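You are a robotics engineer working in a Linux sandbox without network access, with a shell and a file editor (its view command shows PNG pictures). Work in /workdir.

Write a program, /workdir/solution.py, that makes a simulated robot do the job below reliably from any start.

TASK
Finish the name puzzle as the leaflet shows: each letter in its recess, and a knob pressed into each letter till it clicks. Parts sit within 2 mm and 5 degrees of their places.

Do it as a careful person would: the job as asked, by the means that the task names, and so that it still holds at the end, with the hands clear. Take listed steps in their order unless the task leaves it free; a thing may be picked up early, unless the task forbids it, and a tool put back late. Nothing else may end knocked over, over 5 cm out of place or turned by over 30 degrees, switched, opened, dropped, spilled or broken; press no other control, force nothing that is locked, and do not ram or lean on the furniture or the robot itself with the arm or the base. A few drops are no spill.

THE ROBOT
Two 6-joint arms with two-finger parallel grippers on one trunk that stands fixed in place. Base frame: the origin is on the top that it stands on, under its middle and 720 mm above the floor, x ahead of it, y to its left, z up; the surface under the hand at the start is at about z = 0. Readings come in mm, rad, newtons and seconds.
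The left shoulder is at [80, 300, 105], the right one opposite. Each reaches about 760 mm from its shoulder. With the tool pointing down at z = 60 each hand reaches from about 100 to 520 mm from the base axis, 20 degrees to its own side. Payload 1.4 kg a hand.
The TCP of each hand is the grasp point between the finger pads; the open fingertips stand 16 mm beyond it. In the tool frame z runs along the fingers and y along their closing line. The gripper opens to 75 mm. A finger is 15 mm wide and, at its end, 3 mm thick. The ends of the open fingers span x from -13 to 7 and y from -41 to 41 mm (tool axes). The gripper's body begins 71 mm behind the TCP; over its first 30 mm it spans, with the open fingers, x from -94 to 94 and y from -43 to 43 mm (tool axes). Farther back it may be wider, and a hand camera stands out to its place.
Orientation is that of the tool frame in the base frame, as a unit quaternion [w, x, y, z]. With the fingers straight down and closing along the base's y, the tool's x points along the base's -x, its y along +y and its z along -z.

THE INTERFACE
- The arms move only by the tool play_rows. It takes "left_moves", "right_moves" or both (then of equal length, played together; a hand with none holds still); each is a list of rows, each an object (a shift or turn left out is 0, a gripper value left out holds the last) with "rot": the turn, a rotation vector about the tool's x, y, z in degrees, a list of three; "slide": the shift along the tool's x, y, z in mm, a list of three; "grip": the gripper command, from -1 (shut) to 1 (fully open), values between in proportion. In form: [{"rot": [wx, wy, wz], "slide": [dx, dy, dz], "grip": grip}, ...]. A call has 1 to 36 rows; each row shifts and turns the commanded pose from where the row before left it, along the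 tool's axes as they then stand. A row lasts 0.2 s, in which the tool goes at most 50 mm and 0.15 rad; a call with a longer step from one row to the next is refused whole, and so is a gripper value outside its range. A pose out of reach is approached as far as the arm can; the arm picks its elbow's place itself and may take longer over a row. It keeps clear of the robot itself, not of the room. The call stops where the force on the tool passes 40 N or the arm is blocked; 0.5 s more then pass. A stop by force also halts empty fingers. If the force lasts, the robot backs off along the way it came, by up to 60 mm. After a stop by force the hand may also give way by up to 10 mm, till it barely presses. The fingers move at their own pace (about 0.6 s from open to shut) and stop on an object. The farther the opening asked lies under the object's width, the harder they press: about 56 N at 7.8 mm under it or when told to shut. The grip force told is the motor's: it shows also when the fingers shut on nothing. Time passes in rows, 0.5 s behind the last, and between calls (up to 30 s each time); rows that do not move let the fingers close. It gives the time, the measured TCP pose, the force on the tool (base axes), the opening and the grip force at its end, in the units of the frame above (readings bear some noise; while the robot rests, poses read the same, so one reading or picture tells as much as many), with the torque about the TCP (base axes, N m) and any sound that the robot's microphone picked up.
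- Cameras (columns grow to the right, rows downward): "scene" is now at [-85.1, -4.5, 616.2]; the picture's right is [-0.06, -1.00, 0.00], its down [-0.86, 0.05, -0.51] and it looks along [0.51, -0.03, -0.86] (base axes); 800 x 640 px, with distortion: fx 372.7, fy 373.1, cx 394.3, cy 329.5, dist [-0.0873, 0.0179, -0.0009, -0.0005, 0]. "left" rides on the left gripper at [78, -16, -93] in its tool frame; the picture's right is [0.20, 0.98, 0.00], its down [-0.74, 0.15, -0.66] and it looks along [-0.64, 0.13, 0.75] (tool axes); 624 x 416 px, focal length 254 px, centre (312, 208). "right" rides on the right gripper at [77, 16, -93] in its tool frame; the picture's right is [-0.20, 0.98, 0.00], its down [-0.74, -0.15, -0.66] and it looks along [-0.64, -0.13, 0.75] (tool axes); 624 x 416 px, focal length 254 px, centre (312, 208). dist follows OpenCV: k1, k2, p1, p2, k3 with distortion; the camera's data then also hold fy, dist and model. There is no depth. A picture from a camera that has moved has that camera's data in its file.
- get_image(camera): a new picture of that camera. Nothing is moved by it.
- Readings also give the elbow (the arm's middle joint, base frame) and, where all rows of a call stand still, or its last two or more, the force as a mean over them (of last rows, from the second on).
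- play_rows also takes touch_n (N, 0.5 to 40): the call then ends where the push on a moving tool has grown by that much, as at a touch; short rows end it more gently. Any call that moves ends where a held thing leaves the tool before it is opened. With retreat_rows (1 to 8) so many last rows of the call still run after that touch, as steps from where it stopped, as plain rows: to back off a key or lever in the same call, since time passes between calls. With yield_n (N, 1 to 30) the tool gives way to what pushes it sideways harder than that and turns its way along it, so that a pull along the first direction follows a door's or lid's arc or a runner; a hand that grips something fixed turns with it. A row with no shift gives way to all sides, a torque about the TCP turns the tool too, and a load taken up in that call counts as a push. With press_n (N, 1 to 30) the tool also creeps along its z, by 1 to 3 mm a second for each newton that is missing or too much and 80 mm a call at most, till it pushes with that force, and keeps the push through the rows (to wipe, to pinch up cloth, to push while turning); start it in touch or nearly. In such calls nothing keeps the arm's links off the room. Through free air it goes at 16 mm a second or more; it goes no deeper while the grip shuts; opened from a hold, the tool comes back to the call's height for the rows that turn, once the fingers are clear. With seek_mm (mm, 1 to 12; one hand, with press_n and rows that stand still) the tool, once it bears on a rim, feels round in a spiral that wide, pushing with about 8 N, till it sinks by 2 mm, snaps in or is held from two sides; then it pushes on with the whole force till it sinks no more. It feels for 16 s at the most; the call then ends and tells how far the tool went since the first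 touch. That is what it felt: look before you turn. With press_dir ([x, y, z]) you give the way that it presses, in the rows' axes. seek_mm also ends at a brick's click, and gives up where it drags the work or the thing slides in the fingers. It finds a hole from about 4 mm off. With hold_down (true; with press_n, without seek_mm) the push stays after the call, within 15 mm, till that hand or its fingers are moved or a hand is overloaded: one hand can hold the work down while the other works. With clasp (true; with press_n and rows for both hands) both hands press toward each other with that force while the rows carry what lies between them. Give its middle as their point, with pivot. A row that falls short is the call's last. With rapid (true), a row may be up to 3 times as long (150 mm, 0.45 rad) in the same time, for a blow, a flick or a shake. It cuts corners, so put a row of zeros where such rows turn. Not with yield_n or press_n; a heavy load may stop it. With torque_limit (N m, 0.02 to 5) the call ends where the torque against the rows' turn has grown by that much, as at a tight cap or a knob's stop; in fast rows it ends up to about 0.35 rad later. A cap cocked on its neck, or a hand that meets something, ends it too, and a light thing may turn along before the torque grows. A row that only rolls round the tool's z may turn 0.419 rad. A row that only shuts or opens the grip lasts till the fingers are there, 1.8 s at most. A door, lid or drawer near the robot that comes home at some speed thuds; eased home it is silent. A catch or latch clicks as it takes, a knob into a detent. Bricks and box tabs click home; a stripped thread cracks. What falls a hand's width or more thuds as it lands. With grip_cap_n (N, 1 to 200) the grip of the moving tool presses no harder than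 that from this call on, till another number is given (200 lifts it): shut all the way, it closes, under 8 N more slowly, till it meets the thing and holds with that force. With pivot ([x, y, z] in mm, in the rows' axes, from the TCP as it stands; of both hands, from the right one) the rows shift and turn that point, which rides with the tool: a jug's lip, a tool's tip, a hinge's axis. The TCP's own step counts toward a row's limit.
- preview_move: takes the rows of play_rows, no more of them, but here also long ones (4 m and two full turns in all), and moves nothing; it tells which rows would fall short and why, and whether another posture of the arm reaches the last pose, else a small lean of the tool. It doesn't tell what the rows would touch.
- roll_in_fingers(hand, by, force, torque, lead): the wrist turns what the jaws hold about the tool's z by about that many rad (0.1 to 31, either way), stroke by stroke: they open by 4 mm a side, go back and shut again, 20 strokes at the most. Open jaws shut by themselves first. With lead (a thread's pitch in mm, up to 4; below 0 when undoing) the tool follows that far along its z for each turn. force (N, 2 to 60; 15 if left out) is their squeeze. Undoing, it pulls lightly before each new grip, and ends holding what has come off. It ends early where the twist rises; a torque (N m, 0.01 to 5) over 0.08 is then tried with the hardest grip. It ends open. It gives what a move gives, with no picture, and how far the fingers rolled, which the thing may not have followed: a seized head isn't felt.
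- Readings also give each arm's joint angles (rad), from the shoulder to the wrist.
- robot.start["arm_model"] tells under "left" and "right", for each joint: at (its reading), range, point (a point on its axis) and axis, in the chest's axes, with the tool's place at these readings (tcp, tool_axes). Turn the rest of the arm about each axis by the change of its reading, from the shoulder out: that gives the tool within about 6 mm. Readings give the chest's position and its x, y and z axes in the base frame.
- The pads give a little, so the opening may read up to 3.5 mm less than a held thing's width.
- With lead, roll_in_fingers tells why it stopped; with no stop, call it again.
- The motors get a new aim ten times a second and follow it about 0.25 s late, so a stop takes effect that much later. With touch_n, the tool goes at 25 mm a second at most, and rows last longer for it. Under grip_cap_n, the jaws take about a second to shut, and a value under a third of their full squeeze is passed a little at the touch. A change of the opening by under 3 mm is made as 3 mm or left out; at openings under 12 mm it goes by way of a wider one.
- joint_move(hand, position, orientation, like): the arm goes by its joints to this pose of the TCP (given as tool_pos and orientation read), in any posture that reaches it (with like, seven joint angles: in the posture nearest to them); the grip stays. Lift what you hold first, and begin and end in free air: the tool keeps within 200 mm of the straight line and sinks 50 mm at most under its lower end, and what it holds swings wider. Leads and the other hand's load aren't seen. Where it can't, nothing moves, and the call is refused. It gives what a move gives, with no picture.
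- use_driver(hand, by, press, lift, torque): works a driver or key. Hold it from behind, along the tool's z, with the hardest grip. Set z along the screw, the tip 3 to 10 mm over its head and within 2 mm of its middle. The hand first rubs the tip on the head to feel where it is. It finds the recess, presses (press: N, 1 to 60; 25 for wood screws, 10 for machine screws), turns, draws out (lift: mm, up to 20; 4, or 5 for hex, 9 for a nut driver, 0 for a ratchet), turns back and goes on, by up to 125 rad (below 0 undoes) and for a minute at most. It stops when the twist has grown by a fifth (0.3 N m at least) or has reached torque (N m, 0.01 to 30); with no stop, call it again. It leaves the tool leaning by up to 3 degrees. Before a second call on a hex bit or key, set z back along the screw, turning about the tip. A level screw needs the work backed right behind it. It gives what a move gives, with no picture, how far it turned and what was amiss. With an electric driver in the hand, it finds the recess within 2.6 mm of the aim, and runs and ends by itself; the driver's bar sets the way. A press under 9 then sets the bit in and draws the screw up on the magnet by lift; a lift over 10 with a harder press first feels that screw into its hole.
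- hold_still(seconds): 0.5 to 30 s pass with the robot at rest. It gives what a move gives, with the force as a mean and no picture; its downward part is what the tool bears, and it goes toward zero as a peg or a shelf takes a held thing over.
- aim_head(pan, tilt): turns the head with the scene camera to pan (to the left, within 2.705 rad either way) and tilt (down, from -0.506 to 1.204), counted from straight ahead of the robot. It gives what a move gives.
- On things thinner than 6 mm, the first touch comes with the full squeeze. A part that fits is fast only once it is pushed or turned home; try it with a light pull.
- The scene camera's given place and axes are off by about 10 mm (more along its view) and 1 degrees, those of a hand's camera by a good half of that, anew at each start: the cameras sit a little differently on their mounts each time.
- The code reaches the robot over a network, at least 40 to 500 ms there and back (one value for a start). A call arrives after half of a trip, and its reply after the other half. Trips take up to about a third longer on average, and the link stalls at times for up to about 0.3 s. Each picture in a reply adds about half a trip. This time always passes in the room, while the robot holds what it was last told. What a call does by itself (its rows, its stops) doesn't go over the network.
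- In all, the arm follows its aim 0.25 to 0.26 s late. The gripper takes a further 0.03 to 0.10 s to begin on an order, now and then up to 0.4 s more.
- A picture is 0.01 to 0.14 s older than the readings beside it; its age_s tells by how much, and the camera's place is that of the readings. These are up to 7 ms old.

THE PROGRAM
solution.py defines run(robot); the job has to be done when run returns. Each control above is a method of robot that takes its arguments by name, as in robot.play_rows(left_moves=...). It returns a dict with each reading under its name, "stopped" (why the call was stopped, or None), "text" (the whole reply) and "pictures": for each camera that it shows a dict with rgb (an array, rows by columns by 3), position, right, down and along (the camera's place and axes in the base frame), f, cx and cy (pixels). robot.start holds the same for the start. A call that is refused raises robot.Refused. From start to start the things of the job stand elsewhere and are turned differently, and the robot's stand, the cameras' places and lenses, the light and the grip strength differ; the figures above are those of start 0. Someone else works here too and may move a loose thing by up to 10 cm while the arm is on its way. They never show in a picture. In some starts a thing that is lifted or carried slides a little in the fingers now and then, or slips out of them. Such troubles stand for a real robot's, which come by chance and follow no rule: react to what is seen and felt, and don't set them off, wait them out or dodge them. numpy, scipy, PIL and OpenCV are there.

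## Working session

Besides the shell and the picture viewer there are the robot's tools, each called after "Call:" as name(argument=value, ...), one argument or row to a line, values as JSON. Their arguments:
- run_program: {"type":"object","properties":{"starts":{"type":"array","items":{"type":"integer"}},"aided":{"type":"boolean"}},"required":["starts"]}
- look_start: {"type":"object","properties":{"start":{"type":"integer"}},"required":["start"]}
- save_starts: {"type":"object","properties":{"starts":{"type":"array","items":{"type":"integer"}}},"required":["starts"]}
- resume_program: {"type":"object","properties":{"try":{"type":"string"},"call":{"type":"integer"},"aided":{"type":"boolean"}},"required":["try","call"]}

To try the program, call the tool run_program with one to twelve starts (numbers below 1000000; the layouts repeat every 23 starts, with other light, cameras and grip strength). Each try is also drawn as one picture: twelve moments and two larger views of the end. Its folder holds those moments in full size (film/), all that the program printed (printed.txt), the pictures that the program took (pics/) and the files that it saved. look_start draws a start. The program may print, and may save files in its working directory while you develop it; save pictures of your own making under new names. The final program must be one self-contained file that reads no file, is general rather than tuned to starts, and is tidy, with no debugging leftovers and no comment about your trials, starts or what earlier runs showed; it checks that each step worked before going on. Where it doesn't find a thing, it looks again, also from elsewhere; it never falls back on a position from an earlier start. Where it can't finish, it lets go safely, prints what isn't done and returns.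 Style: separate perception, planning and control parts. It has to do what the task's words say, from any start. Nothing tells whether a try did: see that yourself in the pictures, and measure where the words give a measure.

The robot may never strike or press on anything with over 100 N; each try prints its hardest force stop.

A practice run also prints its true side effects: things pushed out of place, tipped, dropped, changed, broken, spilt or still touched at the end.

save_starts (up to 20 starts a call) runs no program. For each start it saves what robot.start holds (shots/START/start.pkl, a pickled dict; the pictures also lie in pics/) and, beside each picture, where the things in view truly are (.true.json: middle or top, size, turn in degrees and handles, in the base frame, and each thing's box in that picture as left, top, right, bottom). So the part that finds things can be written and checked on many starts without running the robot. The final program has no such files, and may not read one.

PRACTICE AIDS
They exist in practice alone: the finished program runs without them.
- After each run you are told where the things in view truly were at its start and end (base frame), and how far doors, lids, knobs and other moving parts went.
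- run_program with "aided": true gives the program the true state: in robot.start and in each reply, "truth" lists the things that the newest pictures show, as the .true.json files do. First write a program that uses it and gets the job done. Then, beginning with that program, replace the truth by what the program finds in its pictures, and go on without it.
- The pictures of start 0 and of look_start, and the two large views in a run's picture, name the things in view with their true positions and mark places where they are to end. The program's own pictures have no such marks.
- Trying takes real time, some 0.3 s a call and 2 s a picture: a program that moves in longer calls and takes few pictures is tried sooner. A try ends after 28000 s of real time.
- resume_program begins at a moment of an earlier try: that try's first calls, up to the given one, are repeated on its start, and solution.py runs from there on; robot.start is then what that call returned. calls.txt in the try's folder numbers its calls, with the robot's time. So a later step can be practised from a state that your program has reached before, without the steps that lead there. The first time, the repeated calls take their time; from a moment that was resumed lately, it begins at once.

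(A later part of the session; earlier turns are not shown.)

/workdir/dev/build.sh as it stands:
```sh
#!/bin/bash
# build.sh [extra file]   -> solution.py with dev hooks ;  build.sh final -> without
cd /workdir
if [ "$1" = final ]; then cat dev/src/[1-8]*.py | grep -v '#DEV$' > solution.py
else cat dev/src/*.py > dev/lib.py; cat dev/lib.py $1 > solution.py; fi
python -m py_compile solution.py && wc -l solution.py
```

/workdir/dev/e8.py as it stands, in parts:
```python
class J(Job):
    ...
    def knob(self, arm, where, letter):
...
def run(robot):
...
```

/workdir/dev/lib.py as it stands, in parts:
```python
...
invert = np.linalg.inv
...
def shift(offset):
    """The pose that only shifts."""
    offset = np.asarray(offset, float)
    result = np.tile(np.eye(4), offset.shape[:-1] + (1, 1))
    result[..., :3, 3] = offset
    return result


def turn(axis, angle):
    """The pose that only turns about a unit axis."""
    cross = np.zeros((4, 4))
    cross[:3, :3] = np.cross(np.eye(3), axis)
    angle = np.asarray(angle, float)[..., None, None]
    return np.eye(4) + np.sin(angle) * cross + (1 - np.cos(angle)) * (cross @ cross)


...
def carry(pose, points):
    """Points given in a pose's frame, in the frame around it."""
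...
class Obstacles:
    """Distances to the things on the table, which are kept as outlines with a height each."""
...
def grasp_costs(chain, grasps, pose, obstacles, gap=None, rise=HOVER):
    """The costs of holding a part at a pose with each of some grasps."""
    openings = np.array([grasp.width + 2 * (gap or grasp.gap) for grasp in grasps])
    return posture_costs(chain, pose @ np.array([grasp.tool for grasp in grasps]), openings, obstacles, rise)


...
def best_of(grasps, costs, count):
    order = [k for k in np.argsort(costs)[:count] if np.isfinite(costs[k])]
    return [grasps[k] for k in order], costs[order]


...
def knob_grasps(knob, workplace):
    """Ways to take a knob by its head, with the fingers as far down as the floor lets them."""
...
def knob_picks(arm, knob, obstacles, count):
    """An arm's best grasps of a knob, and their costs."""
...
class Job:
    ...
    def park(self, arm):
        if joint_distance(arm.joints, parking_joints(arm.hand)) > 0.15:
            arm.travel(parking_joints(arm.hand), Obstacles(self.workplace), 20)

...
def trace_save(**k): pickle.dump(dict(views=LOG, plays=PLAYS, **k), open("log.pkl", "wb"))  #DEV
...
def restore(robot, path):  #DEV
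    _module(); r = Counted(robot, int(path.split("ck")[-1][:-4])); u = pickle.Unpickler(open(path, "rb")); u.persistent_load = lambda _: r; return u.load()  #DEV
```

```bash
cd /workdir; cat dev/src/55_moves.py dev/src/70_control.py
```

```text
# ======================================================================================
# Planning: grasps, and moves from one place to another
# ======================================================================================

# Where a letter can be pinched: middle, direction of the closing line in degrees, width, and a cost.
PINCHES = {
    "H": [(0, 0, 0, 46, 0), (0, 16, 0, 46, 0.5), (0, -16, 0, 46, 0.5), (15.5, 0, 90, 56, 0.7), (-15.5, 0, 90, 56, 0.7)],
    "A": [(-2.2, -20.8, 16.9, 49.8, 0.6), (2.2, -20.8, -16.9, 49.8, 0.6), (9.8, 0, 90, 56, 0.6), (-9.8, 0, 90, 56, 0.6)],
    "Z": [(0, 0, 90, 56, 0), (12, 0, 90, 56, 0.5), (-12, 0, 90, 56, 0.5), (0, 21, 0, 44, 0.9), (0, -21, 0, 44, 0.9)],
    "E": [(-2, 0, 90, 56, 0), (11, 0, 90, 56, 0.6), (-13, 0, 90, 56, 0.5), (-3, 0, 0, 36, 0.4),
          (0, 21.4, 0, 42, 0.9), (0, -21.4, 0, 42, 0.9)],
    "L": [(-12, 0, 0, 16, 0.3), (-12, 16, 0, 16, 1.0), (-12, 0, 90, 56, 0.2), (0, -20.4, 0, 40, 0.6),
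          (10, -20.4, 90, 15.2, 1.1)]}
PINCH_DEPTH = 7.5
HOVER = 30.0


@dataclass(eq=False)
class Grasp:
    """A tool pose in a part's frame; the fingers come and go with a gap on each side."""
    tool: np.ndarray
    width: float
    gap: float
    cost: float
    exact: bool = True  # false where it will only do for laying the part down again


@dataclass
class Move:
    """One arm takes a part and brings it to a pose: its final one, or one for a new grasp."""
    arm: object
    grasp: Grasp
    goal: np.ndarray
    final: bool
    cost: float


def letter_grasps(name):
    grasps = []
    for (x, y, direction, width, cost), flip, skew, tilt in itertools.product(
            PINCHES[name], (0, 180), (0, -12, 12), np.arange(-48, 37, 6) * DEG):
        tips = shift([x, y, LETTER_THICKNESS - PINCH_DEPTH + 6 * abs(np.sin(tilt))])
        tool = tips @ turn(Z, (direction + flip + skew - 90) * DEG) @ FINGERS_DOWN @ turn(Y, tilt) @ shift([-1.2, 0, -FINGER_END])
        grasps += [Grasp(tool, width, gap + 2 * bool(skew), cost + 5 * (tilt - 0.2) ** 2 + 1.5 * bool(skew) + extra,
                         exact=not skew and tilt > -15 * DEG) for gap, extra in ((7.5, 0), (4.0, 0.6))]
    return grasps


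def posture_costs(chain, tools, openings, obstacles, rise):
    """How awkward tool poses are, when they are reached from a height above; inf where impossible."""
    joints = chain.joints_for(np.array([tools, raised(tools, rise / 2), raised(tools, rise)]))
    slack = joint_room(joints).min(axis=0)
    costs = np.full(len(tools), np.inf)
    for opening in np.unique(openings):
        chosen = (slack > 0.04) & (openings == opening)
        if chosen.any():
            arm_room = obstacles.room_of_arm(chain, joints[:, chosen]).min(axis=0)
            finger_room = obstacles.room(tools[chosen], finger_balls(opening))
            cost = np.exp(-slack[chosen] / 0.12) + 3 * np.exp(-arm_room / 8) + 2 * np.exp(-finger_room / 2)
            costs[chosen] = np.where((arm_room > 4) & (finger_room > 1), cost, np.inf)
    return costs


def strain(arm, point):
    """The cost of fine work far from an arm's foot, where the arm gives most."""
    return max(length((point - arm_foot(arm.hand))[:2]) - 380, 0) ** 2 / 50 ** 2


def grasp_costs(chain, grasps, pose, obstacles, gap=None, rise=HOVER):
    """The costs of holding a part at a pose with each of some grasps."""
    openings = np.array([grasp.width + 2 * (gap or grasp.gap) for grasp in grasps])
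    return posture_costs(chain, pose @ np.array([grasp.tool for grasp in grasps]), openings, obstacles, rise)


def free_spots(obstacles, radius):
    """Places on the board where a part can be laid down, those between the arms first."""
    grid = carry(obstacles.workplace.base, [(u, v, BOARD_TOP - BASE_TOP) for u in np.arange(-380, 381, 20)
                                            for v in np.arange(radius - 136, 30, 10)])
    spots = grid[obstacles.to_things(grid) > radius + 5]
    awkward = np.max([length(spots - arm_foot(hand)) for hand in HANDS], axis=0) - np.minimum(obstacles.to_things(spots), 70)
    chosen = []
    for spot in spots[np.argsort(awkward)]:
        if len(chosen) < 8 and all(length(spot - other) > 38 for other in chosen):
            chosen.append(spot)
    return chosen


def best_of(grasps, costs, count):
    order = [k for k in np.argsort(costs)[:count] if np.isfinite(costs[k])]
    return [grasps[k] for k in order], costs[order]


def plan_letter(letter, arms, workplace):
    """The next move of a letter: into its recess, or to a spot from where that can be done."""
    obstacles = Obstacles(workplace, [letter])
    grasps = letter_grasps(letter.name)
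    own = np.array([grasp.cost for grasp in grasps])
    inexact = np.array([0 if grasp.exact else np.inf for grasp in grasps])
    seats = [seat_pose(workplace.base, letter.name) @ turn(Z, angle) for angle in (0, np.pi)[:1 + (letter.name in "HZ")]]
    picks = {arm: own + grasp_costs(arm.chain, grasps, letter.pose, obstacles) for arm in arms}
    moves, endings = [], []
    for arm, seat in itertools.product(arms, seats):
        setting = own + inexact + grasp_costs(arm.chain, grasps, seat, obstacles, gap=3.0) + strain(arm, place(seat))
        moves += [Move(arm, grasp, seat, True, cost) for grasp, cost in zip(grasps, picks[arm] + setting)]
        endings.append((arm, *best_of(grasps, setting, 12)))
    if min(move.cost for move in moves) > 6:
        starts = [(arm, *best_of(grasps, picks[arm], 6)) for arm in arms]
        for spot, angle in itertools.product(free_spots(obstacles, 36), np.arange(0, 360, 45) * DEG):
            relay = shift(spot) @ turn(Z, angle)
            onward = min([(costs + grasp_costs(arm.chain, options, relay, obstacles)).min()
                          for arm, options, costs in endings if options], default=np.inf)
            for arm, options, costs in starts:
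                if options and np.isfinite(onward):
                    costs = costs + grasp_costs(arm.chain, options, relay, obstacles, gap=3.0) + onward + 3
                    moves += [Move(arm, grasp, relay, False, cost) for grasp, cost in zip(options, costs)]
    return sorted((move for move in moves if np.isfinite(move.cost)), key=lambda move: move.cost)


# A knob is taken by its head.  If it was lying, it is then swung into line with the fingers:
# in a light grip, its tip is pushed against one of the stops around the base.
GOOD_SWING = 8 * DEG
SWING_SLACK = 11 * DEG


def attitudes(yaws, tilts, leans):
    """Tool attitudes: fingers down, turned, tilted about their closing line and leant along it."""
    yaw, tilt, lean = np.reshape(np.meshgrid(yaws, tilts, leans), (3, -1))
    return turn(Z, yaw) @ FINGERS_DOWN @ turn(X, lean) @ turn(Y, tilt)


def fingertips(opening):
    """The corners of the fingers' ends, in the tool frame."""
    corners = np.array([(x, y, FINGER_END) for x in (-4.8, 7.2) for y in (0, 2.6)])
    return np.vstack([finger_points(corners, side, opening) for side in (-1, 1)])


def knob_grasps(knob, workplace):
    """Ways to take a knob by its head, with the fingers as far down as the floor lets them."""
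    head, axis = place(knob.pose), knob.pose[:3, 2]
    if axis[2] < -0.8:
        turns = attitudes(np.arange(0, 360, 15) * DEG, np.arange(-18, 1, 6) * DEG, np.array([0, -15, 15]) * DEG)
    else:
        yaws = np.arctan2(axis[1], axis[0]) + np.add.outer([0, 180], [0, -14, 14]).ravel() * DEG
        turns = attitudes(yaws, np.arange(-40, 25, 8) * DEG, np.array([0, -10, 10, -18, 18, -25, 25, -31, 31]) * DEG)
    tools = shift(head) @ turns @ shift(-np.outer(1.2 - 8 * turns[:, 2, 0], X) - FINGER_END * Z)

    def depths(opening):
        tips = carry(tools, fingertips(opening))
        return np.minimum((tips[..., 2] - workplace.floor(tips, 1.5)).min(axis=1) / -tools[:, 2, 2], HEAD_RADIUS)
    shut, grasps = depths(2 * HEAD_RADIUS), []
    pegs = np.swapaxes(turns[:, :3, :3], 1, 2) @ axis
    costs = (3 * (1 + turns[:, 2, 2]) + 5 * np.abs(pegs[:, 1]) + 0.25 * np.maximum(5.5 - shut, 0) ** 2
             + np.abs(np.arctan2(pegs[:, 0], pegs[:, 2]) - GOOD_SWING))
    for gap, extra in ((7.0, 0), (3.5, 0.8)):
        depth = np.minimum(depths(2 * (HEAD_RADIUS + gap)), shut)
        for k in np.flatnonzero((depth > -0.2) & (shut > 2) & (np.abs(pegs[:, 1]) < 0.3)):
            tool = invert(knob.pose) @ tools[k] @ shift(depth[k] * Z)
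            grasps.append(Grasp(tool, 2 * HEAD_RADIUS, gap, costs[k] + extra + 0.3 * (shut[k] - depth[k]), shut[k] > 2.8))
    return grasps


def knob_picks(arm, knob, obstacles, count):
    """An arm's best grasps of a knob, and their costs."""
    grasps = knob_grasps(knob, obstacles.workplace)
    if not grasps:
        return [], np.zeros(0)
    costs = grasp_costs(arm.chain, grasps, raised(knob.pose, 2.5), obstacles, rise=20.0)
    return best_of(grasps, costs + [grasp.cost for grasp in grasps], count)


def plan_nudge(knob, arms, obstacles):
    """A way to turn a knob that can't be taken as it lies: an arm, and a path for its shut fingers.

    The knob rests on its head, so that a push on the peg turns it about the head.
    """
    head, direction = place(knob.pose), np.arctan2(knob.pose[1, 2], knob.pose[0, 2])
    turns = attitudes(np.arange(0, 360, 15) * DEG, np.array([0, -15]) * DEG, np.array([0, -20, 20, -32, 32, -42, 42]) * DEG)
    best = (np.inf, None, None)
    for change in np.array([30, -30, 55, -55, 80, -80, 105, -105]) * DEG:
        turned = Part(knob.name, lying_knob(head, direction + change))
        onward = min(knob_picks(arm, turned, obstacles, 1)[1].min(initial=np.inf) for arm in arms) + abs(change)
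        angles = direction + np.linspace(-np.sign(change) * 55 * DEG, change - np.sign(change) * 22 * DEG, 9)
        arc = head + 17 * np.c_[np.cos(angles), np.sin(angles), np.zeros(9)]
        if onward < best[0] and obstacles.to_things(carry(turned.pose, KNOB_TIP * Z)) > 4:
            tools = shift(arc[:, None]) @ turns @ shift([-1.2, 0, -FINGER_END])
            tips = carry(tools, fingertips(0))
            tools = raised(tools, (obstacles.workplace.floor(tips, 1.5) - tips[..., 2]).max(axis=2, keepdims=True) + 1.5)
            for arm in arms:
                costs = posture_costs(arm.chain, tools[::4].reshape(-1, 4, 4), np.zeros(3 * len(turns)), obstacles, 20)
                costs = costs.reshape(3, -1).mean(axis=0) + 3 * (1 + turns[:, 2, 2]) + onward
                if costs.min() < best[0]:
                    best = (costs.min(), arm, tools[:, costs.argmin()])
    return best


def stop_faces(base):
    """Frames on the stops' outer faces, a little over the board, with x into the stop."""
    (end, side), height = STOPS_OUTLINE[2], BOARD_TOP + 4 - BASE_TOP
    faces = [(-end, v, 0) for v in (-22, 0, 22)] + [(u, -side, 90) for u in range(-140, 141, 20)]
    return np.array([base @ turn(Z, half) @ shift([u, v, height]) @ turn(Z, angle * DEG)
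                     for u, v, angle in faces for half in (0, np.pi)])


def pivot_path(face, held, lean, shares):
    """Tool poses that swing a held knob upright about its tip, from a lean toward a face's x."""
    excess = swing_of(held) - GOOD_SWING
    leans = np.clip(excess, -lean, lean) * (1 - shares)
    tips = shift(np.outer(1.2 * np.abs(np.sin(leans)) - 2.7, X)) @ turn(Z, np.pi * (excess > 0)) @ FINGERS_DOWN
    return face @ (tips @ turn(Y, leans) @ shift(-KNOB_TIP * Z) @ turn(Y, excess * (shares - 1) - GOOD_SWING) @ shift(-place(held)))


def plan_pivot(arm, held, obstacles):
    """The best way to swing a held knob: its cost, the face, and the lean to begin with."""
    best = (np.inf, None, None)
    faces = stop_faces(obstacles.workplace.base)
    faces = faces[obstacles.to_things(carry(faces, [(-16, 0, -3), (-28, 0, -3)])).min(axis=1) > 12]
    strains = np.array([strain(arm, spot) / 2 for spot in place(faces)])
    for lean, skew in itertools.product(np.array([46, 53, 60, 66]) * DEG, np.array([0, -25, 25]) * DEG):
        tools = pivot_path((faces @ turn(Z, skew))[:, None], held, lean, np.array([0, 0.5, 1])).reshape(-1, 4, 4)
        costs = posture_costs(arm.chain, tools, np.full(len(tools), 13.0), obstacles, 14).reshape(-1, 3).mean(axis=1)
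        costs += strains + abs(skew) + ((lean - 46 * DEG) / (13 * DEG)) ** 2
        if costs.min(initial=np.inf) < best[0]:
            best = (costs.min(), faces[costs.argmin()] @ turn(Z, skew), lean)
    return best


def plan_insertion(arm, held, mouth, obstacles):
    """The cost of the best tool pose that has a held knob pressed into a hole, and that pose."""
    knobs = mouth @ turn(Z, np.arange(0, 360, 10) * DEG) @ FINGERS_DOWN @ shift(-KNOB_SHOULDER * Z)
    tools = knobs @ invert(held)
    costs = posture_costs(arm.chain, tools, np.full(len(tools), 24.0), obstacles, HOVER) + strain(arm, place(mouth))
    return costs.min(), tools[costs.argmin()]


# ======================================================================================
# Control
# ======================================================================================


class Setback(Exception):
    """A step did not go as planned; what is known has to be checked before another try."""


class Arm:
    """One arm with its hand camera.  Its poses are the true ones, by the calibration."""
    # How far each joint comes to rest behind its command.
    FRICTION_LAG = np.array([4.0, 11.0, 10.0, 9.0, 8.0, 7.0]) * 1e-3
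    STIFFNESS = np.array([80.0, 80.0, 80.0, 15.0, 12.0, 12.0]) * 1e3

    def __init__(self, robot, hand):
        self.robot, self.hand, self.chain = robot, hand, Chain(hand)
        self.note(robot.start)
        self.direction = np.zeros(6)
        self.lose_command()
        picture = robot.start["pictures"][hand]
        self.stated_mount = invert(tool_pose(hand, self.readings)) @ stated_pose(picture)
        self.camera_on_tool = self.stated_mount
        self.lens = Lens(picture)
        self.lens.hide_hand(self.stated_mount, FULL_OPENING, 20)
        self.load = np.zeros((0, 4))

    # ---- state

    def note(self, reply):
        angles, side = reply[self.hand + "_joint angles"], SIDE[self.hand]
        pose = tool_pose(self.hand, np.array([-side * angles[0], angles[1], angles[3], angles[4],
                                              side * (angles[5] - np.pi / 2), side * angles[6]]))
        self.residual = pose[:3, 3] - reply[self.hand + "_tool_pos"]  #DEV
        pose[:3, 3] = reply[self.hand + "_tool_pos"]  # it is read more finely than the joints
        self.readings = solve_joints(self.hand, pose)
        self.opening = reply[self.hand + "_gripper_width"]
        self.reply = reply

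    @property
    def trend(self):
        return np.tanh((self.command - self.readings) / 0.004)

    @property
    def joints(self):
        return self.readings + self.chain.error(self.readings, self.trend)

    @property
    def tool(self):
        return self.chain.tool(self.joints)

    def picture(self):
        picture = self.robot.get_image(camera=self.hand)["pictures"][self.hand]
        self.readings = solve_joints(self.hand, stated_pose(picture) @ invert(self.stated_mount))
        return picture

    def look(self):
        picture = self.picture()
        view = View(picture, self.tool @ self.camera_on_tool)
        view.hide_hand(self.camera_on_tool, self.opening)
        trace_view(self, picture, view)  #DEV
        return view

    # ---- motion

    def move(self, path, **options):
        """Take the true joints along a path, one posture a row; tell whether they went all the way.

        The commands lead each joint by its friction and by the droop that the last move showed.
        """
        commands, reached = [], self.joints
        for joints in path:
            moving = np.abs(joints - reached) > 0.0005
            self.direction = np.where(moving, np.sign(joints - reached), self.direction)
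            reached = np.where(moving, joints, reached)
            lead = self.droop + self.FRICTION_LAG * self.direction
            commands.append(reached - self.chain.error(reached, np.tanh(lead / 0.004)) + lead)
        if not self.send(commands + commands[-1:], **options):
            return False
        self.droop = np.clip(self.command - self.readings - self.FRICTION_LAG * self.direction, -0.03, 0.03)
        return True

    def send(self, commands, **options):
        """Give the joints commands, one a row; tell whether all of them were played."""
        poses = tool_pose(self.hand, np.vstack([self.command, commands]))
        rows = [{"slide": step[:3].tolist(), "rot": (step[3:] / DEG).tolist()} for step in untwist(invert(poses[:-1]) @ poses[1:])]
        for first in range(0, len(rows), 36):
            if not self.play(rows[first:first + 36], **options):
                self.lose_command()
                return False
        self.command = commands[-1]
        trace_play(self, len(rows))  #DEV
        return True

    def play(self, rows, **options):
        """Play rows; tell whether all of them were played."""
        self.note(self.robot.play_rows(**{self.hand + "_moves": rows}, **options))
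        short = any("out of reach" in key for key in self.reply)
        if short or self.reply["stopped"]: trace("stopped", self.reply["stopped"], [v for k, v in self.reply.items() if "out of reach" in k])  #DEV
        return not (short or self.reply["stopped"])

    def lose_command(self):
        self.command, self.command_known = self.readings, False
        self.droop = np.zeros(6)

    def regain_command(self):
        """After a stop the commanded pose is only roughly known; set it anew where the hand is."""
        if not self.command_known:
            pose = tool_pose(self.hand, self.readings)
            x, y, z, w = Rotation.from_matrix(pose[:3, :3]).as_quat().tolist()
            self.command = self.readings
            try:
                self.note(self.robot.joint_move(hand=self.hand, position=place(pose).tolist(), orientation=[w, x, y, z]))
                self.command_known = True
            except self.robot.Refused as refusal:
                trace("refused", refusal)  #DEV
                pass

    def travel(self, goal, obstacles, margin=14.0):
        """Go to true joint angles on a free path."""
        self.regain_command()
        balls = np.vstack([finger_balls(self.opening), self.load])
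        waypoints = plan_path(self.chain, self.joints, goal, obstacles, balls, margin)
        if waypoints is None:
            raise Setback(f"no free path for the {self.hand} arm")
        path = []
        for start, end in zip(waypoints, waypoints[1:]):
            poses = tool_pose(self.hand, np.linspace(start, end, 21))
            steps = untwist(invert(poses[:-1]) @ poses[1:])
            count = int(20 * max(length(steps[:, :3]).max() / 26, length(steps[:, 3:]).max() / 0.085)) + 2
            shares = np.linspace(0, 1, count + 1)[1:]
            path += [start + (end - start) * (share - 0.4 * np.sin(2 * np.pi * share) / (2 * np.pi)) for share in shares]
        self.droop = np.zeros(6)
        if not self.move(path):
            raise Setback(f"the {self.hand} arm was stopped on its way")

    def follow(self, tools, **options):
        """Take the tool through poses, one a row; tell whether it went all the way."""
        path = self.chain.joints_for(np.asarray(tools))
        if joint_room(path).min() < -0.06:
            raise Setback(f"a pose is beyond the {self.hand} arm's reach")
        return self.move(path, **options)

    def slide(self, goal, step=10.0, **options):
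        """Take the tool straight to a pose, so many mm a row; tell whether it went all the way."""
        way = untwist(invert(self.tool) @ goal)
        count = int(max(length(way[:3]) / step, length(way[3:]) / 0.06)) + 1
        return self.follow(between(self.tool, goal, np.linspace(0, 1, count + 1)[1:]), **options)

    def miss(self, goal, point):
        """How far a point of the tool is from where a goal pose has it, in the base's axes."""
        return carry(goal, point) - carry(self.tool, point)

    def steer(self, aim, point, onward=None):
        """One step of a slow loop that draws the tool to an aim, and moves it on to the next one."""
        frame = shift(point)
        miss = untwist(invert(self.tool @ frame) @ aim @ frame)
        step = frame @ twist(np.r_[np.clip(0.7 * miss[:3], -2.5, 2.5), np.clip(0.5 * miss[3:], -0.01, 0.01)]) @ invert(frame)
        if onward is not None:
            step = step @ invert(aim) @ onward
        command = solve_joints(self.hand, tool_pose(self.hand, self.command) @ step)
        if joint_room(command) < 0 or not self.send(joint_line(self.command, command, 0.05)[1:]):
            raise Setback(f"the {self.hand} hand could not follow")

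    def lower(self, goal, point, tolerance, step=1.0, clear=0.0):
        """Come down on a pose till something is in the way, and tell the height that is left.

        Near the height at which the way is no longer clear, the tool goes on only while in line.
        """
        lead = 0.0
        for _ in range(int(-self.miss(goal, point)[2] / step) + 22):
            miss = self.miss(goal, point)
            height, off = -miss[2], length(miss[:2]) / (tolerance + max(-miss[2] - clear - 4, 0) / 5)
            trace("   lower", lead, miss, untwist(invert(self.tool) @ goal)[3:] / DEG)  #DEV
            if lead > 9 or (height < 0.8 and (off < 1 or clear > 0)):
                break
            drop = min(step, max(0.7, height / 2)) * np.clip(2 - off, 0, 1) * (height > 0.8)
            self.steer(raised(goal, height), point, raised(goal, height - drop))
            lead = max(lead + drop - height - self.miss(goal, point)[2], 0)
        return -self.miss(goal, point)[2]

    def push(self, force, point):
        """Add to the downward force at a point of the tool, by the lead that each joint needs for it."""
        lead = -force * self.chain.jacobian(self.joints, point)[:, 2] / self.STIFFNESS
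        return self.send(joint_line(self.command, self.command + lead, 0.01)[1:])

    def grip(self, opening, force=200.0):
        """Open to a width, or shut with a force."""
        self.play([{"grip": float(np.clip(2 * opening / FULL_OPENING - 1, -1, 1))}, {}, {}], grip_cap_n=force)
```

```bash
cd /workdir; cat dev/src/80_job.py dev/src/95_dev.py dev/e8.py; cat dev/k7.py
```

```text
# ======================================================================================
# The job
# ======================================================================================


class Job:
    def __init__(self, robot):
        self.robot = robot
        self.workplace = self.calibration = None
        self.arms = [Arm(robot, hand) for hand in HANDS]
        self.scene_correction = np.eye(4)

    # ---- getting to know the work place

    def scene(self):
        picture = self.robot.get_image(camera="scene")["pictures"]["scene"]
        view = View(picture, self.scene_correction @ stated_pose(picture))
        trace_view(None, picture, view)  #DEV
        return view

    def aim_head(self, point):
        self.robot.aim_head(pan=float(np.arctan2(point[1], point[0] + 100)), tilt=1.02)

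    def park(self, arm):
        if joint_distance(arm.joints, parking_joints(arm.hand)) > 0.15:
            arm.travel(parking_joints(arm.hand), Obstacles(self.workplace), 20)

    def go(self, arm, joints, without=(), margin=14.0):
        """Take an arm somewhere, with the other one out of its way."""
        for other in self.arms:
            if other is not arm:
                self.park(other)
        arm.travel(joints, Obstacles(self.workplace, without), margin)

    def prepare(self):
        picture = self.robot.start["pictures"]["scene"]
        self.workplace = Workplace(find_base_roughly(View(picture, stated_pose(picture))))
        for arm in self.arms:
            self.park(arm)
        self.aim_head(place(self.workplace.base))
        overview = self.scene()
        rough = self.workplace.base = find_base_roughly(overview)
        self.calibration = Calibration([arm.chain for arm in self.arms], rough)
        self.workplace.clutter = find_clutter(overview, self.workplace)
        for arm in sorted(self.arms, key=lambda arm: length(arm_foot(arm.hand) - place(rough))):
            self.calibrate(arm)
        self.scene_correction = scene_correction(overview, self.workplace.base, rough)
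        overview.move_to(self.scene_correction @ overview.pose)
        for name in NAME:
            fit = find_letter(overview, name, self.workplace, place(rough), 540)
            if fit:
                self.workplace.letters[name] = Part(name, fit.pose)
                trace(name, place(fit.pose), heading(fit.pose) / DEG)  #DEV

    def calibrate(self, arm):
        """Look at the base from several postures, to learn the camera's mount and the joints' errors."""
        shots = []
        for joints in calibration_views(arm.chain, arm.lens, arm.camera_on_tool, Obstacles(self.workplace), 7):
            self.go(arm, joints, margin=28)
            shots.append((arm.picture(), arm.readings, arm.trend, arm.tool))
        mount = find_mount([shot[0] for shot in shots], arm.stated_mount, arm.opening)
        trace("mount", untwist(invert(arm.stated_mount) @ mount) * [1, 1, 1, 57, 57, 57])  #DEV
        arm.camera_on_tool = mount
        arm.lens.hide_hand(mount, FULL_OPENING, 6)
        for picture, readings, trend, tool in shots:
            view = View(picture, tool @ mount)
            view.hide_hand(mount, arm.opening)
            trace_view(arm, picture, view)  #DEV
            fit = find_base(view, self.workplace.base)
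            trace("base", fit.support, fit.count, untwist(invert(self.workplace.base) @ fit.pose) * [1, 1, 1, 57, 57, 57])  #DEV
            if fit.support > 0.7 and fit.count > 50:
                tool_on_base = invert(fit.pose) @ tool
                self.calibration.add(arm.chain, readings, trend, tool_on_base, trust_moved(fit.information, tool_on_base))
        self.calibration.solve()
        self.workplace.base = self.calibration.base
        trace("calibrated", place(self.workplace.base), heading(self.workplace.base) / DEG, np.std(self.calibration.residuals(self.calibration.scaled)[63:]), self.calibration.scaled[:60].reshape(2,5,6)[HANDS.index(arm.hand)].ravel().round(1))  #DEV


import pickle, time, zlib  #DEV
np.set_printoptions(precision=2, suppress=True, linewidth=200)  #DEV
LOG = []  #DEV
PLAYS = []  #DEV
NOTES = []  #DEV
def trace(*a): NOTES.append(f"[{len(LOG)}] " + " ".join(f"{x:.2f}" if isinstance(x, float) else str(x) for x in a)); open("trace.txt", "a").write(NOTES[-1] + "\n")  #DEV
def trace_view(arm, picture, view): LOG.append(dict(hand=arm and arm.hand, picture=picture, pose=view.pose, opening=arm and arm.opening, mount=arm and arm.camera_on_tool, tool=arm and arm.tool, time=arm and arm.reply["time_s"]))  #DEV
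def trace_save(**k): pickle.dump(dict(views=LOG, plays=PLAYS, **k), open("log.pkl", "wb"))  #DEV
def trace_play(a, n): PLAYS.append(dict(hand=a.hand, n=n, cmd=a.command, q=a.readings, tool=a.tool, f=a.reply[a.hand + "_contact_force"], t=a.reply[a.hand + "_wrist_torque"], time=a.reply["time_s"], note=len(NOTES)))  #DEV
def D(p): return untwist(p) * [1, 1, 1, 57.3, 57.3, 57.3]  #DEV
class Counted:  #DEV
    def __init__(s, robot, n=0): s.r, s.n, s.start, s.Refused = robot, n, robot.start, robot.Refused  #DEV
    def __getattr__(s, k):  #DEV
        def call(**a):  #DEV
            s.n += 1  #DEV
            return getattr(s.r, k)(**a)  #DEV
        return call  #DEV
def _module():  #DEV
    import sys, types  #DEV
    for n in (__name__, "<run_path>"): m = sys.modules.setdefault(n, types.ModuleType(n)); m.__dict__.update(globals())  #DEV
def checkpoint(job):  #DEV
    _module(); p = pickle.Pickler(open(f"ck{job.robot.n}.pkl", "wb")); p.persistent_id = lambda o: "robot" if o is job.robot else None; p.dump(job); trace("checkpoint", job.robot.n)  #DEV
def restore(robot, path):  #DEV
    _module(); r = Counted(robot, int(path.split("ck")[-1][:-4])); u = pickle.Unpickler(open(path, "rb")); u.persistent_load = lambda _: r; return u.load()  #DEV
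class J(Job):
    def inspect(self, arm, letter):
        arm.grip(75)
        self.go(arm, close_view(arm, letter, Obstacles(self.workplace)))
        fit = find_letter(arm.look(), letter.name, self.workplace, place(letter.pose), 120)
        trace('inspect', letter.name, fit and (D(invert(letter.pose)@fit.pose), fit.support, fit.count))
        letter.pose = fit.pose
    def in_hand(self, arm, letter, held):
        view = arm.look()
        fit = fit_letter(view, letter.name, arm.tool @ held, (7, 5, 3, 2, 2), trust_moved(trust((3, 0.6, 2), (0.01, 0.06, 0.01)), held))
        trace('in hand', D(held @ invert(arm.tool @ held) @ fit.pose @ invert(held)), D(invert(arm.tool @ held) @ fit.pose), fit.support, fit.count, arm.opening)
        letter.pose = fit.pose
        return invert(arm.tool) @ fit.pose, view
    def base_in(self, view, base):
        for part in self.workplace.parts: view.hide_solid(carry(part.pose, part.shell()))
        fit = fit_base(view, base, [n for n in NAME if not (n in self.workplace.letters and self.workplace.letters[n].done)], (4, 3, 2, 2), trust(1.2, 0.004))
        trace('base', D(invert(base) @ fit.pose), fit.support, fit.count)
        return fit.pose
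    def letter(self, letter):
        W = self.workplace
        arm = plan_letter(letter, self.arms, W)[0].arm
        self.inspect(arm, letter)
        move = plan_letter(letter, self.arms, W)[0]; arm, grasp = move.arm, move.grasp
        trace('move', letter.name, arm.hand, move.final, move.cost, grasp.width, np.arcsin(grasp.tool[2,0])/DEG)
        arm.grip(grasp.width + 2 * grasp.gap)
        self.go(arm, arm.chain.joints_for(raised(letter.pose @ grasp.tool, HOVER)))
        fit = fit_letter(arm.look(), letter.name, letter.pose, (8, 5, 3, 2, 2), trust((4, 4, 1.5), (0.02, 0.02, 0.05)))
        trace('hover', D(invert(letter.pose) @ fit.pose), fit.support, fit.count, place(fit.pose))
        letter.pose = fit.pose
        goal = letter.pose @ grasp.tool
        arm.slide(raised(goal, 13)); arm.lower(goal, 16 * Z, 1.2, 3.0)
        arm.grip(0, 30); trace('grip', arm.opening, grasp.width, D(invert(goal) @ arm.tool))
        held = invert(grasp.tool); held[:3, 3] += place(invert(arm.tool) @ goal) * [1, 0, 1]
        arm.slide(raised(arm.tool, HOVER))
        held, _ = self.in_hand(arm, letter, held)
        arm.load = np.c_[carry(held, letter.balls()[:, :3]), letter.balls()[:, 3]]
        self.go(arm, arm.chain.joints_for(raised(move.goal @ invert(held), 45 if move.final else HOVER)), [letter])
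        held, view = self.in_hand(arm, letter, held)
        if move.final:
            seat = invert(W.base) @ move.goal
            base = self.base_in(view, W.base)
            goal = base @ seat @ invert(held)
            arm.slide(raised(goal, 16))
            arm.lower(raised(goal, 8), place(held), 1.0, 2.0)
            held, view = self.in_hand(arm, letter, held)
            base = self.base_in(view, base)
            goal = base @ seat @ invert(held)
            trace('left', arm.lower(goal, place(held), 0.6, 1.0, RECESS_DEPTH))
            self.in_hand(arm, letter, held)
            letter.done = True
        else:
            arm.slide(raised(move.goal @ invert(held), 8)); arm.lower(move.goal @ invert(held), place(held), 1.5, 3)
        letter.pose = move.goal
        arm.grip(grasp.width + 7); arm.load = np.zeros((0, 4))
        trace('open', D(invert(move.goal) @ arm.tool @ held))
        t = raised(arm.tool, HOVER); arm.slide(t); trace('up', D(invert(t) @ arm.tool))
        fit = fit_letter(arm.look(), letter.name, letter.pose, (8, 5, 3, 2, 2), trust((4, 4, 3), (0.05, 0.05, 0.05)))
        trace('result', D(invert(letter.pose) @ fit.pose), fit.support, fit.count)
        if not move.final: letter.pose = fit.pose
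    def held_knob(self, arm, held, swings):
        view = arm.look(); fit = find_held_knob(view, arm.tool, held, swings); h = invert(arm.tool) @ fit.pose
        trace('held knob', place(h), swing_of(h) / DEG, h[1, 2] / DEG, fit.support, fit.count, fit.likeness, arm.opening); LOG[-1]['knob'] = fit.pose
        return shift(place(h)) @ turn(Y, swing_of(h)) @ turn(X, -h[1, 2]), view
    def knob(self, arm, where, letter):
        W = self.workplace; knob = Part('knob', lying_knob(where, 0)); arm.grip(75)
        self.go(arm, close_view(arm, knob, Obstacles(W)))
        view = arm.look(); view.hide_things(W)
        lk, fit = min(find_knobs(view, W, where, 100), key=lambda p: length(place(p[1].pose) - where) - 100 * p[0]); knob.pose = fit.pose; LOG[-1]['knob'] = fit.pose
        trace('knob', lk, place(fit.pose), fit.pose[:3, 2], fit.support)
        axis = fit.pose[:3, 2]; knob.pose = lying_knob(view.on_plane(view.pixels(place(fit.pose)), 12.5), np.arctan2(axis[1], axis[0]))
        O = Obstacles(W); grasps = knob_grasps(knob)
        costs = np.array([g.cost for g in grasps]) + grasp_costs(arm.chain, grasps, knob.pose, O)
        grasps, costs = best_of(grasps, costs, 12); plans = [plan_pivot(arm, invert(g.tool), O) for g in grasps]
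        k = np.argmin(costs + [p[0] for p in plans]); grasp = grasps[k]
        trace('grasp', swing_of(invert(grasp.tool)) / DEG, costs[k], plans[k][0], plans[k][2] / DEG)
        arm.grip(grasp.width + 2 * grasp.gap)
        self.go(arm, arm.chain.joints_for(raised(knob.pose @ grasp.tool, HOVER)))
        fit = fit_knob(arm.look(), knob.pose, (6, 4, 3, 2, 2), trust((0.7, 3, 3), (0.1, 0.03, 0.01))); LOG[-1]['knob'] = fit.pose
        trace('hover', D(invert(knob.pose) @ fit.pose), fit.support, fit.count); knob.pose = fit.pose
        goal = knob.pose @ grasp.tool
        arm.slide(raised(goal, 13)); arm.lower(goal, 16 * Z, 1.0, 3.0)
        arm.grip(0, 20); trace('grip', arm.opening, D(invert(goal) @ arm.tool))
        held = shift(place(invert(arm.tool) @ knob.pose) * [1, 0, 1]) @ turn(Y, swing_of(invert(grasp.tool))); trace('expected', place(held), swing_of(held) / DEG)
        arm.slide(raised(arm.tool, HOVER))
        held, _ = self.held_knob(arm, held, np.arange(-16, 17, 8) * DEG)
        for attempt in range(3):
            if abs(swing_of(held) - GOOD_SWING) < SWING_SLACK: break
            cost, face, lean = plan_pivot(arm, held, O); trace('pivot', cost, place(invert(W.base) @ face), lean / DEG)
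            path = pivot_path(face, held, lean, np.linspace(0, 1, 11)); back = shift(-5 * face[:3, 0])
            arm.load = np.c_[carry(held, knob.balls()[:, :3]), knob.balls()[:, 3]]
            self.go(arm, arm.chain.joints_for(raised(back @ path[0], 14)))
            arm.lower(back @ path[0], carry(held, KNOB_TIP * Z), 1.5, 4)
            arm.grip(0, 4); trace('loose', arm.opening, arm.reply[arm.hand + '_grasp_force'])
            path = [back @ path[0], shift(-2 * face[:3, 0]) @ path[0], *path, path[-1], path[-1], path[-1]]
            for i, (a, b) in enumerate(zip(path, path[1:])):
                arm.steer(a, place(held), b); trace('   piv', carry(invert(face), carry(arm.tool, place(held))), face[:3, :3].T @ arm.miss(b, place(held)), D(invert(arm.tool) @ b)[3:])
                if i in (3, 7) and attempt == 0: arm.look()
            arm.grip(0, 50)
            arm.slide(back @ arm.tool); arm.slide(raised(arm.tool, HOVER))
            held, _ = self.held_knob(arm, held, np.arange(-110, 111, 7) * DEG - swing_of(held))
        mouth = letter.pose @ shift([*HOLES[letter.name], LETTER_THICKNESS])
        cost, goal = plan_insertion(arm, held, mouth, O); trace('insertion', cost)
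        self.go(arm, arm.chain.joints_for(raised(goal, HOVER)))
        for h in (0, 1):
            held, view = self.held_knob(arm, held, np.zeros(1)); view.hide_solid(carry(arm.tool @ held, knob.shell()))
            fit = fit_letter(view, letter.name, letter.pose, (5, 3, 2, 2), trust((2, 2, 0.7), (0.005, 0.005, 0.03)), with_foot=False)
            trace('letter', D(invert(letter.pose) @ fit.pose), fit.support, fit.count); LOG[-1]['letter'] = (letter.name, fit.pose)
            tip = carry(held, KNOB_TIP * Z)
            goal = shift(carry(fit.pose, [*HOLES[letter.name], LETTER_THICKNESS]) - carry(goal, tip)) @ goal
            if h == 0: arm.slide(raised(goal, 10)); arm.lower(raised(goal, 4), tip, 1.0, 2)
        trace('left', arm.lower(raised(goal, -7.85), tip, 0.6, 1.0, 7.85)); arm.look()
        start = arm.command
        for i in range(9):
            ok = arm.push(3, tip)
            trace('push', 3 * i + 3, ok, arm.miss(goal, tip), D(invert(arm.tool) @ goal)[3:], arm.reply[arm.hand + '_contact_force'], arm.reply[arm.hand + '_wrist_torque'], {k: v for k, v in arm.reply.items() if not k.startswith(("left", "right", "chest", "head", "text", "pictures", "time"))})
            if not ok: break
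        arm.look()
        arm.send(joint_line(arm.command, start, 0.02)[1:]); arm.grip(26); arm.load = np.zeros((0, 4))
        arm.slide(raised(arm.tool, HOVER)); arm.look()
def run(robot):
    job = J(Counted(robot))
    try:
        job.prepare(); W = job.workplace; checkpoint(job)
        M = W.base @ invert(shift([295, -50, 18]) @ turn(Z, -np.pi / 2))
        W.letters['A'] = Part('A', M @ shift([197, -224, 6]) @ turn(Z, 6 * DEG)); W.letters['E'] = Part('E', M @ shift([158, -395, 6]) @ turn(Z, 92 * DEG))
        for n in 'HA':
            L = W.letters.get(n)
            while L and not L.done: job.letter(L)
        checkpoint(job)
        job.knob(job.arms[1], carry(M, [369, -272, 12]), W.letters['A'])
        job.knob(job.arms[0], carry(M, [199, 86, 12]), W.letters['H'])
        for a in job.arms: job.park(a)
    finally:
        trace_save(base=job.workplace.base)
from lay import *
yb=50; W=Workplace(shift([295,yb,18])@turn(Z,-np.pi/2)); W.letters={n:Part(n,seat_pose(W.base,n)) for n in NAME}; O=Obstacles(W)
for u,v in [(-280,60),(-280,80),(-280,92),(-100,80),(-100,92),(60,80),(0,92),(420,92),(-250,-147),(0,-147),(-431,40)]:
    o=f'{u},{v}: '; t0=time.time()
    for d in range(0,360,30):
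        c=carry(W.base,[u,v,0]); h=c-7*np.array([np.cos(d*DEG),np.sin(d*DEG),0]); h[2]=W.floor(h)+6.5; k=Part('knob',lying_knob(h,d*DEG))
        c=min(knob_picks(a,k,O,1)[1].min(initial=np.inf) for a in arms)
        o+=f' {c:.1f}'+(f'[{plan_nudge(k,arms,O)[0]:.1f}]' if c>8 else '')
    print(o,f'{time.time()-t0:.1f}s')
```

```bash
cd /workdir; python - <<'E'
s=open('dev/e8.py').read()
s=s.replace("""        O = Obstacles(W); grasps = knob_grasps(knob)
        costs = np.array([g.cost for g in grasps]) + grasp_costs(arm.chain, grasps, knob.pose, O)
        grasps, costs = best_of(grasps, costs, 12); plans""","""        O = Obstacles(W)
        grasps, costs = knob_picks(arm, knob, O, 12); plans""")
s=s[:s.index("def run(robot):")]+'''def run(robot):
    job = restore(robot, '/workdir/runs/017_start0/ck159.pkl')
    try:
        W = job.workplace
        M = W.base @ invert(shift([295, -50, 18]) @ turn(Z, -np.pi / 2))
        job.knob(job.arms[0], carry(M, [199, 86, 12]), W.letters['H'])
        for a in job.arms: job.park(a)
    finally:
        trace_save(base=job.workplace.base)
'''
open('dev/e9.py','w').write(s)
E
dev/build.sh dev/e9.py; tail -5 runs/017_start0/calls.txt; sed -n 155,162p runs/017_start0/calls.txt
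```

```text
1839 solution.py
158 248.4 s play_rows
159 248.6 s get_image
160 250.1 s play_rows
161 257.1 s play_rows
162 257.3 s get_image
155 245.2 s play_rows
156 245.3 s get_image
157 246.7 s play_rows
158 248.4 s play_rows
159 248.6 s get_image
160 250.1 s play_rows
161 257.1 s play_rows
162 257.3 s get_image
```

Call:
resume_program(
  try="017_start0",
  call=159,
)

```text
start 0: the program ran to its end; ended at 443 s after 166 calls; force stops 0; side effects: none; picture: runs/018_start0/film.png
truly, at the start (base frame, mm): puzzle letter middle [239.0, -318.0, 14.0], turned -107.0 degrees; puzzle letter middle [197.0, -224.0, 14.0], turned 6.0 degrees; puzzle letter middle [204.0, 209.0, 14.0], turned 36.0 degrees; puzzle letter middle [158.0, -395.0, 14.0], turned 92.0 degrees; puzzle letter middle [331.0, 252.0, 14.0], turned 111.0 degrees; puzzle knob middle [377.0, 301.0, 12.0], turned 41.0 degrees; puzzle knob middle [199.0, 86.0, 12.0], turned -168.0 degrees; puzzle knob middle [306.0, 399.0, 6.0], turned -95.0 degrees; puzzle knob middle [353.0, -477.0, 6.0], turned -57.0 degrees; puzzle knob middle [369.0, -272.0, 12.0], turned -109.0 degrees; name puzzle base middle [295.0, -50.0, 12.0], turned -90.0 degrees; project board middle [275.0, -50.0, 8.0], turned -90.0 degrees; yellow t-shirt middle [140.0, 540.0, 32.0], its own corners (two of the hem, then the upper outer ends) [[144.0, 461.0, 1.0], [141.0, 533.0, 1.0], [244.0, 579.0, 1.0], [65.0, 479.0, 1.0]], the middle of its top edge [165.0, 634.0, 2.0], 21% lying open; leaflet middle [502.0, 41.0, 273.0], turned -89.0 degrees; dish of teal paint middle [710.0, 340.0, 148.0], turned 90.0 degrees; round gift tag middle [715.0, -288.0, 154.0], turned 90.0 degrees
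truly, at the end (base frame, mm): puzzle letter middle [296.0, 78.0, 21.0], turned -91.0 degrees; puzzle letter middle [295.0, 11.0, 21.0], turned -90.0 degrees; puzzle letter middle [204.0, 209.0, 14.0], turned 36.0 degrees; puzzle letter middle [158.0, -395.0, 14.0], turned 92.0 degrees; puzzle letter middle [331.0, 252.0, 14.0], turned 111.0 degrees; puzzle knob middle [377.0, 301.0, 12.0], turned 41.0 degrees; puzzle knob middle [284.0, 81.0, 30.0], turned 179.0 degrees; puzzle knob middle [306.0, 399.0, 6.0], turned -95.0 degrees; puzzle knob middle [353.0, -477.0, 6.0], turned -57.0 degrees; puzzle knob middle [369.0, -272.0, 12.0], turned -109.0 degrees; yellow t-shirt middle [140.0, 540.0, 32.0], its own corners (two of the hem, then the upper outer ends) [[144.0, 461.0, 1.0], [141.0, 533.0, 1.0], [244.0, 579.0, 1.0], [65.0, 479.0, 1.0]], the middle of its top edge [165.0, 634.0, 2.0], 21% lying open
```

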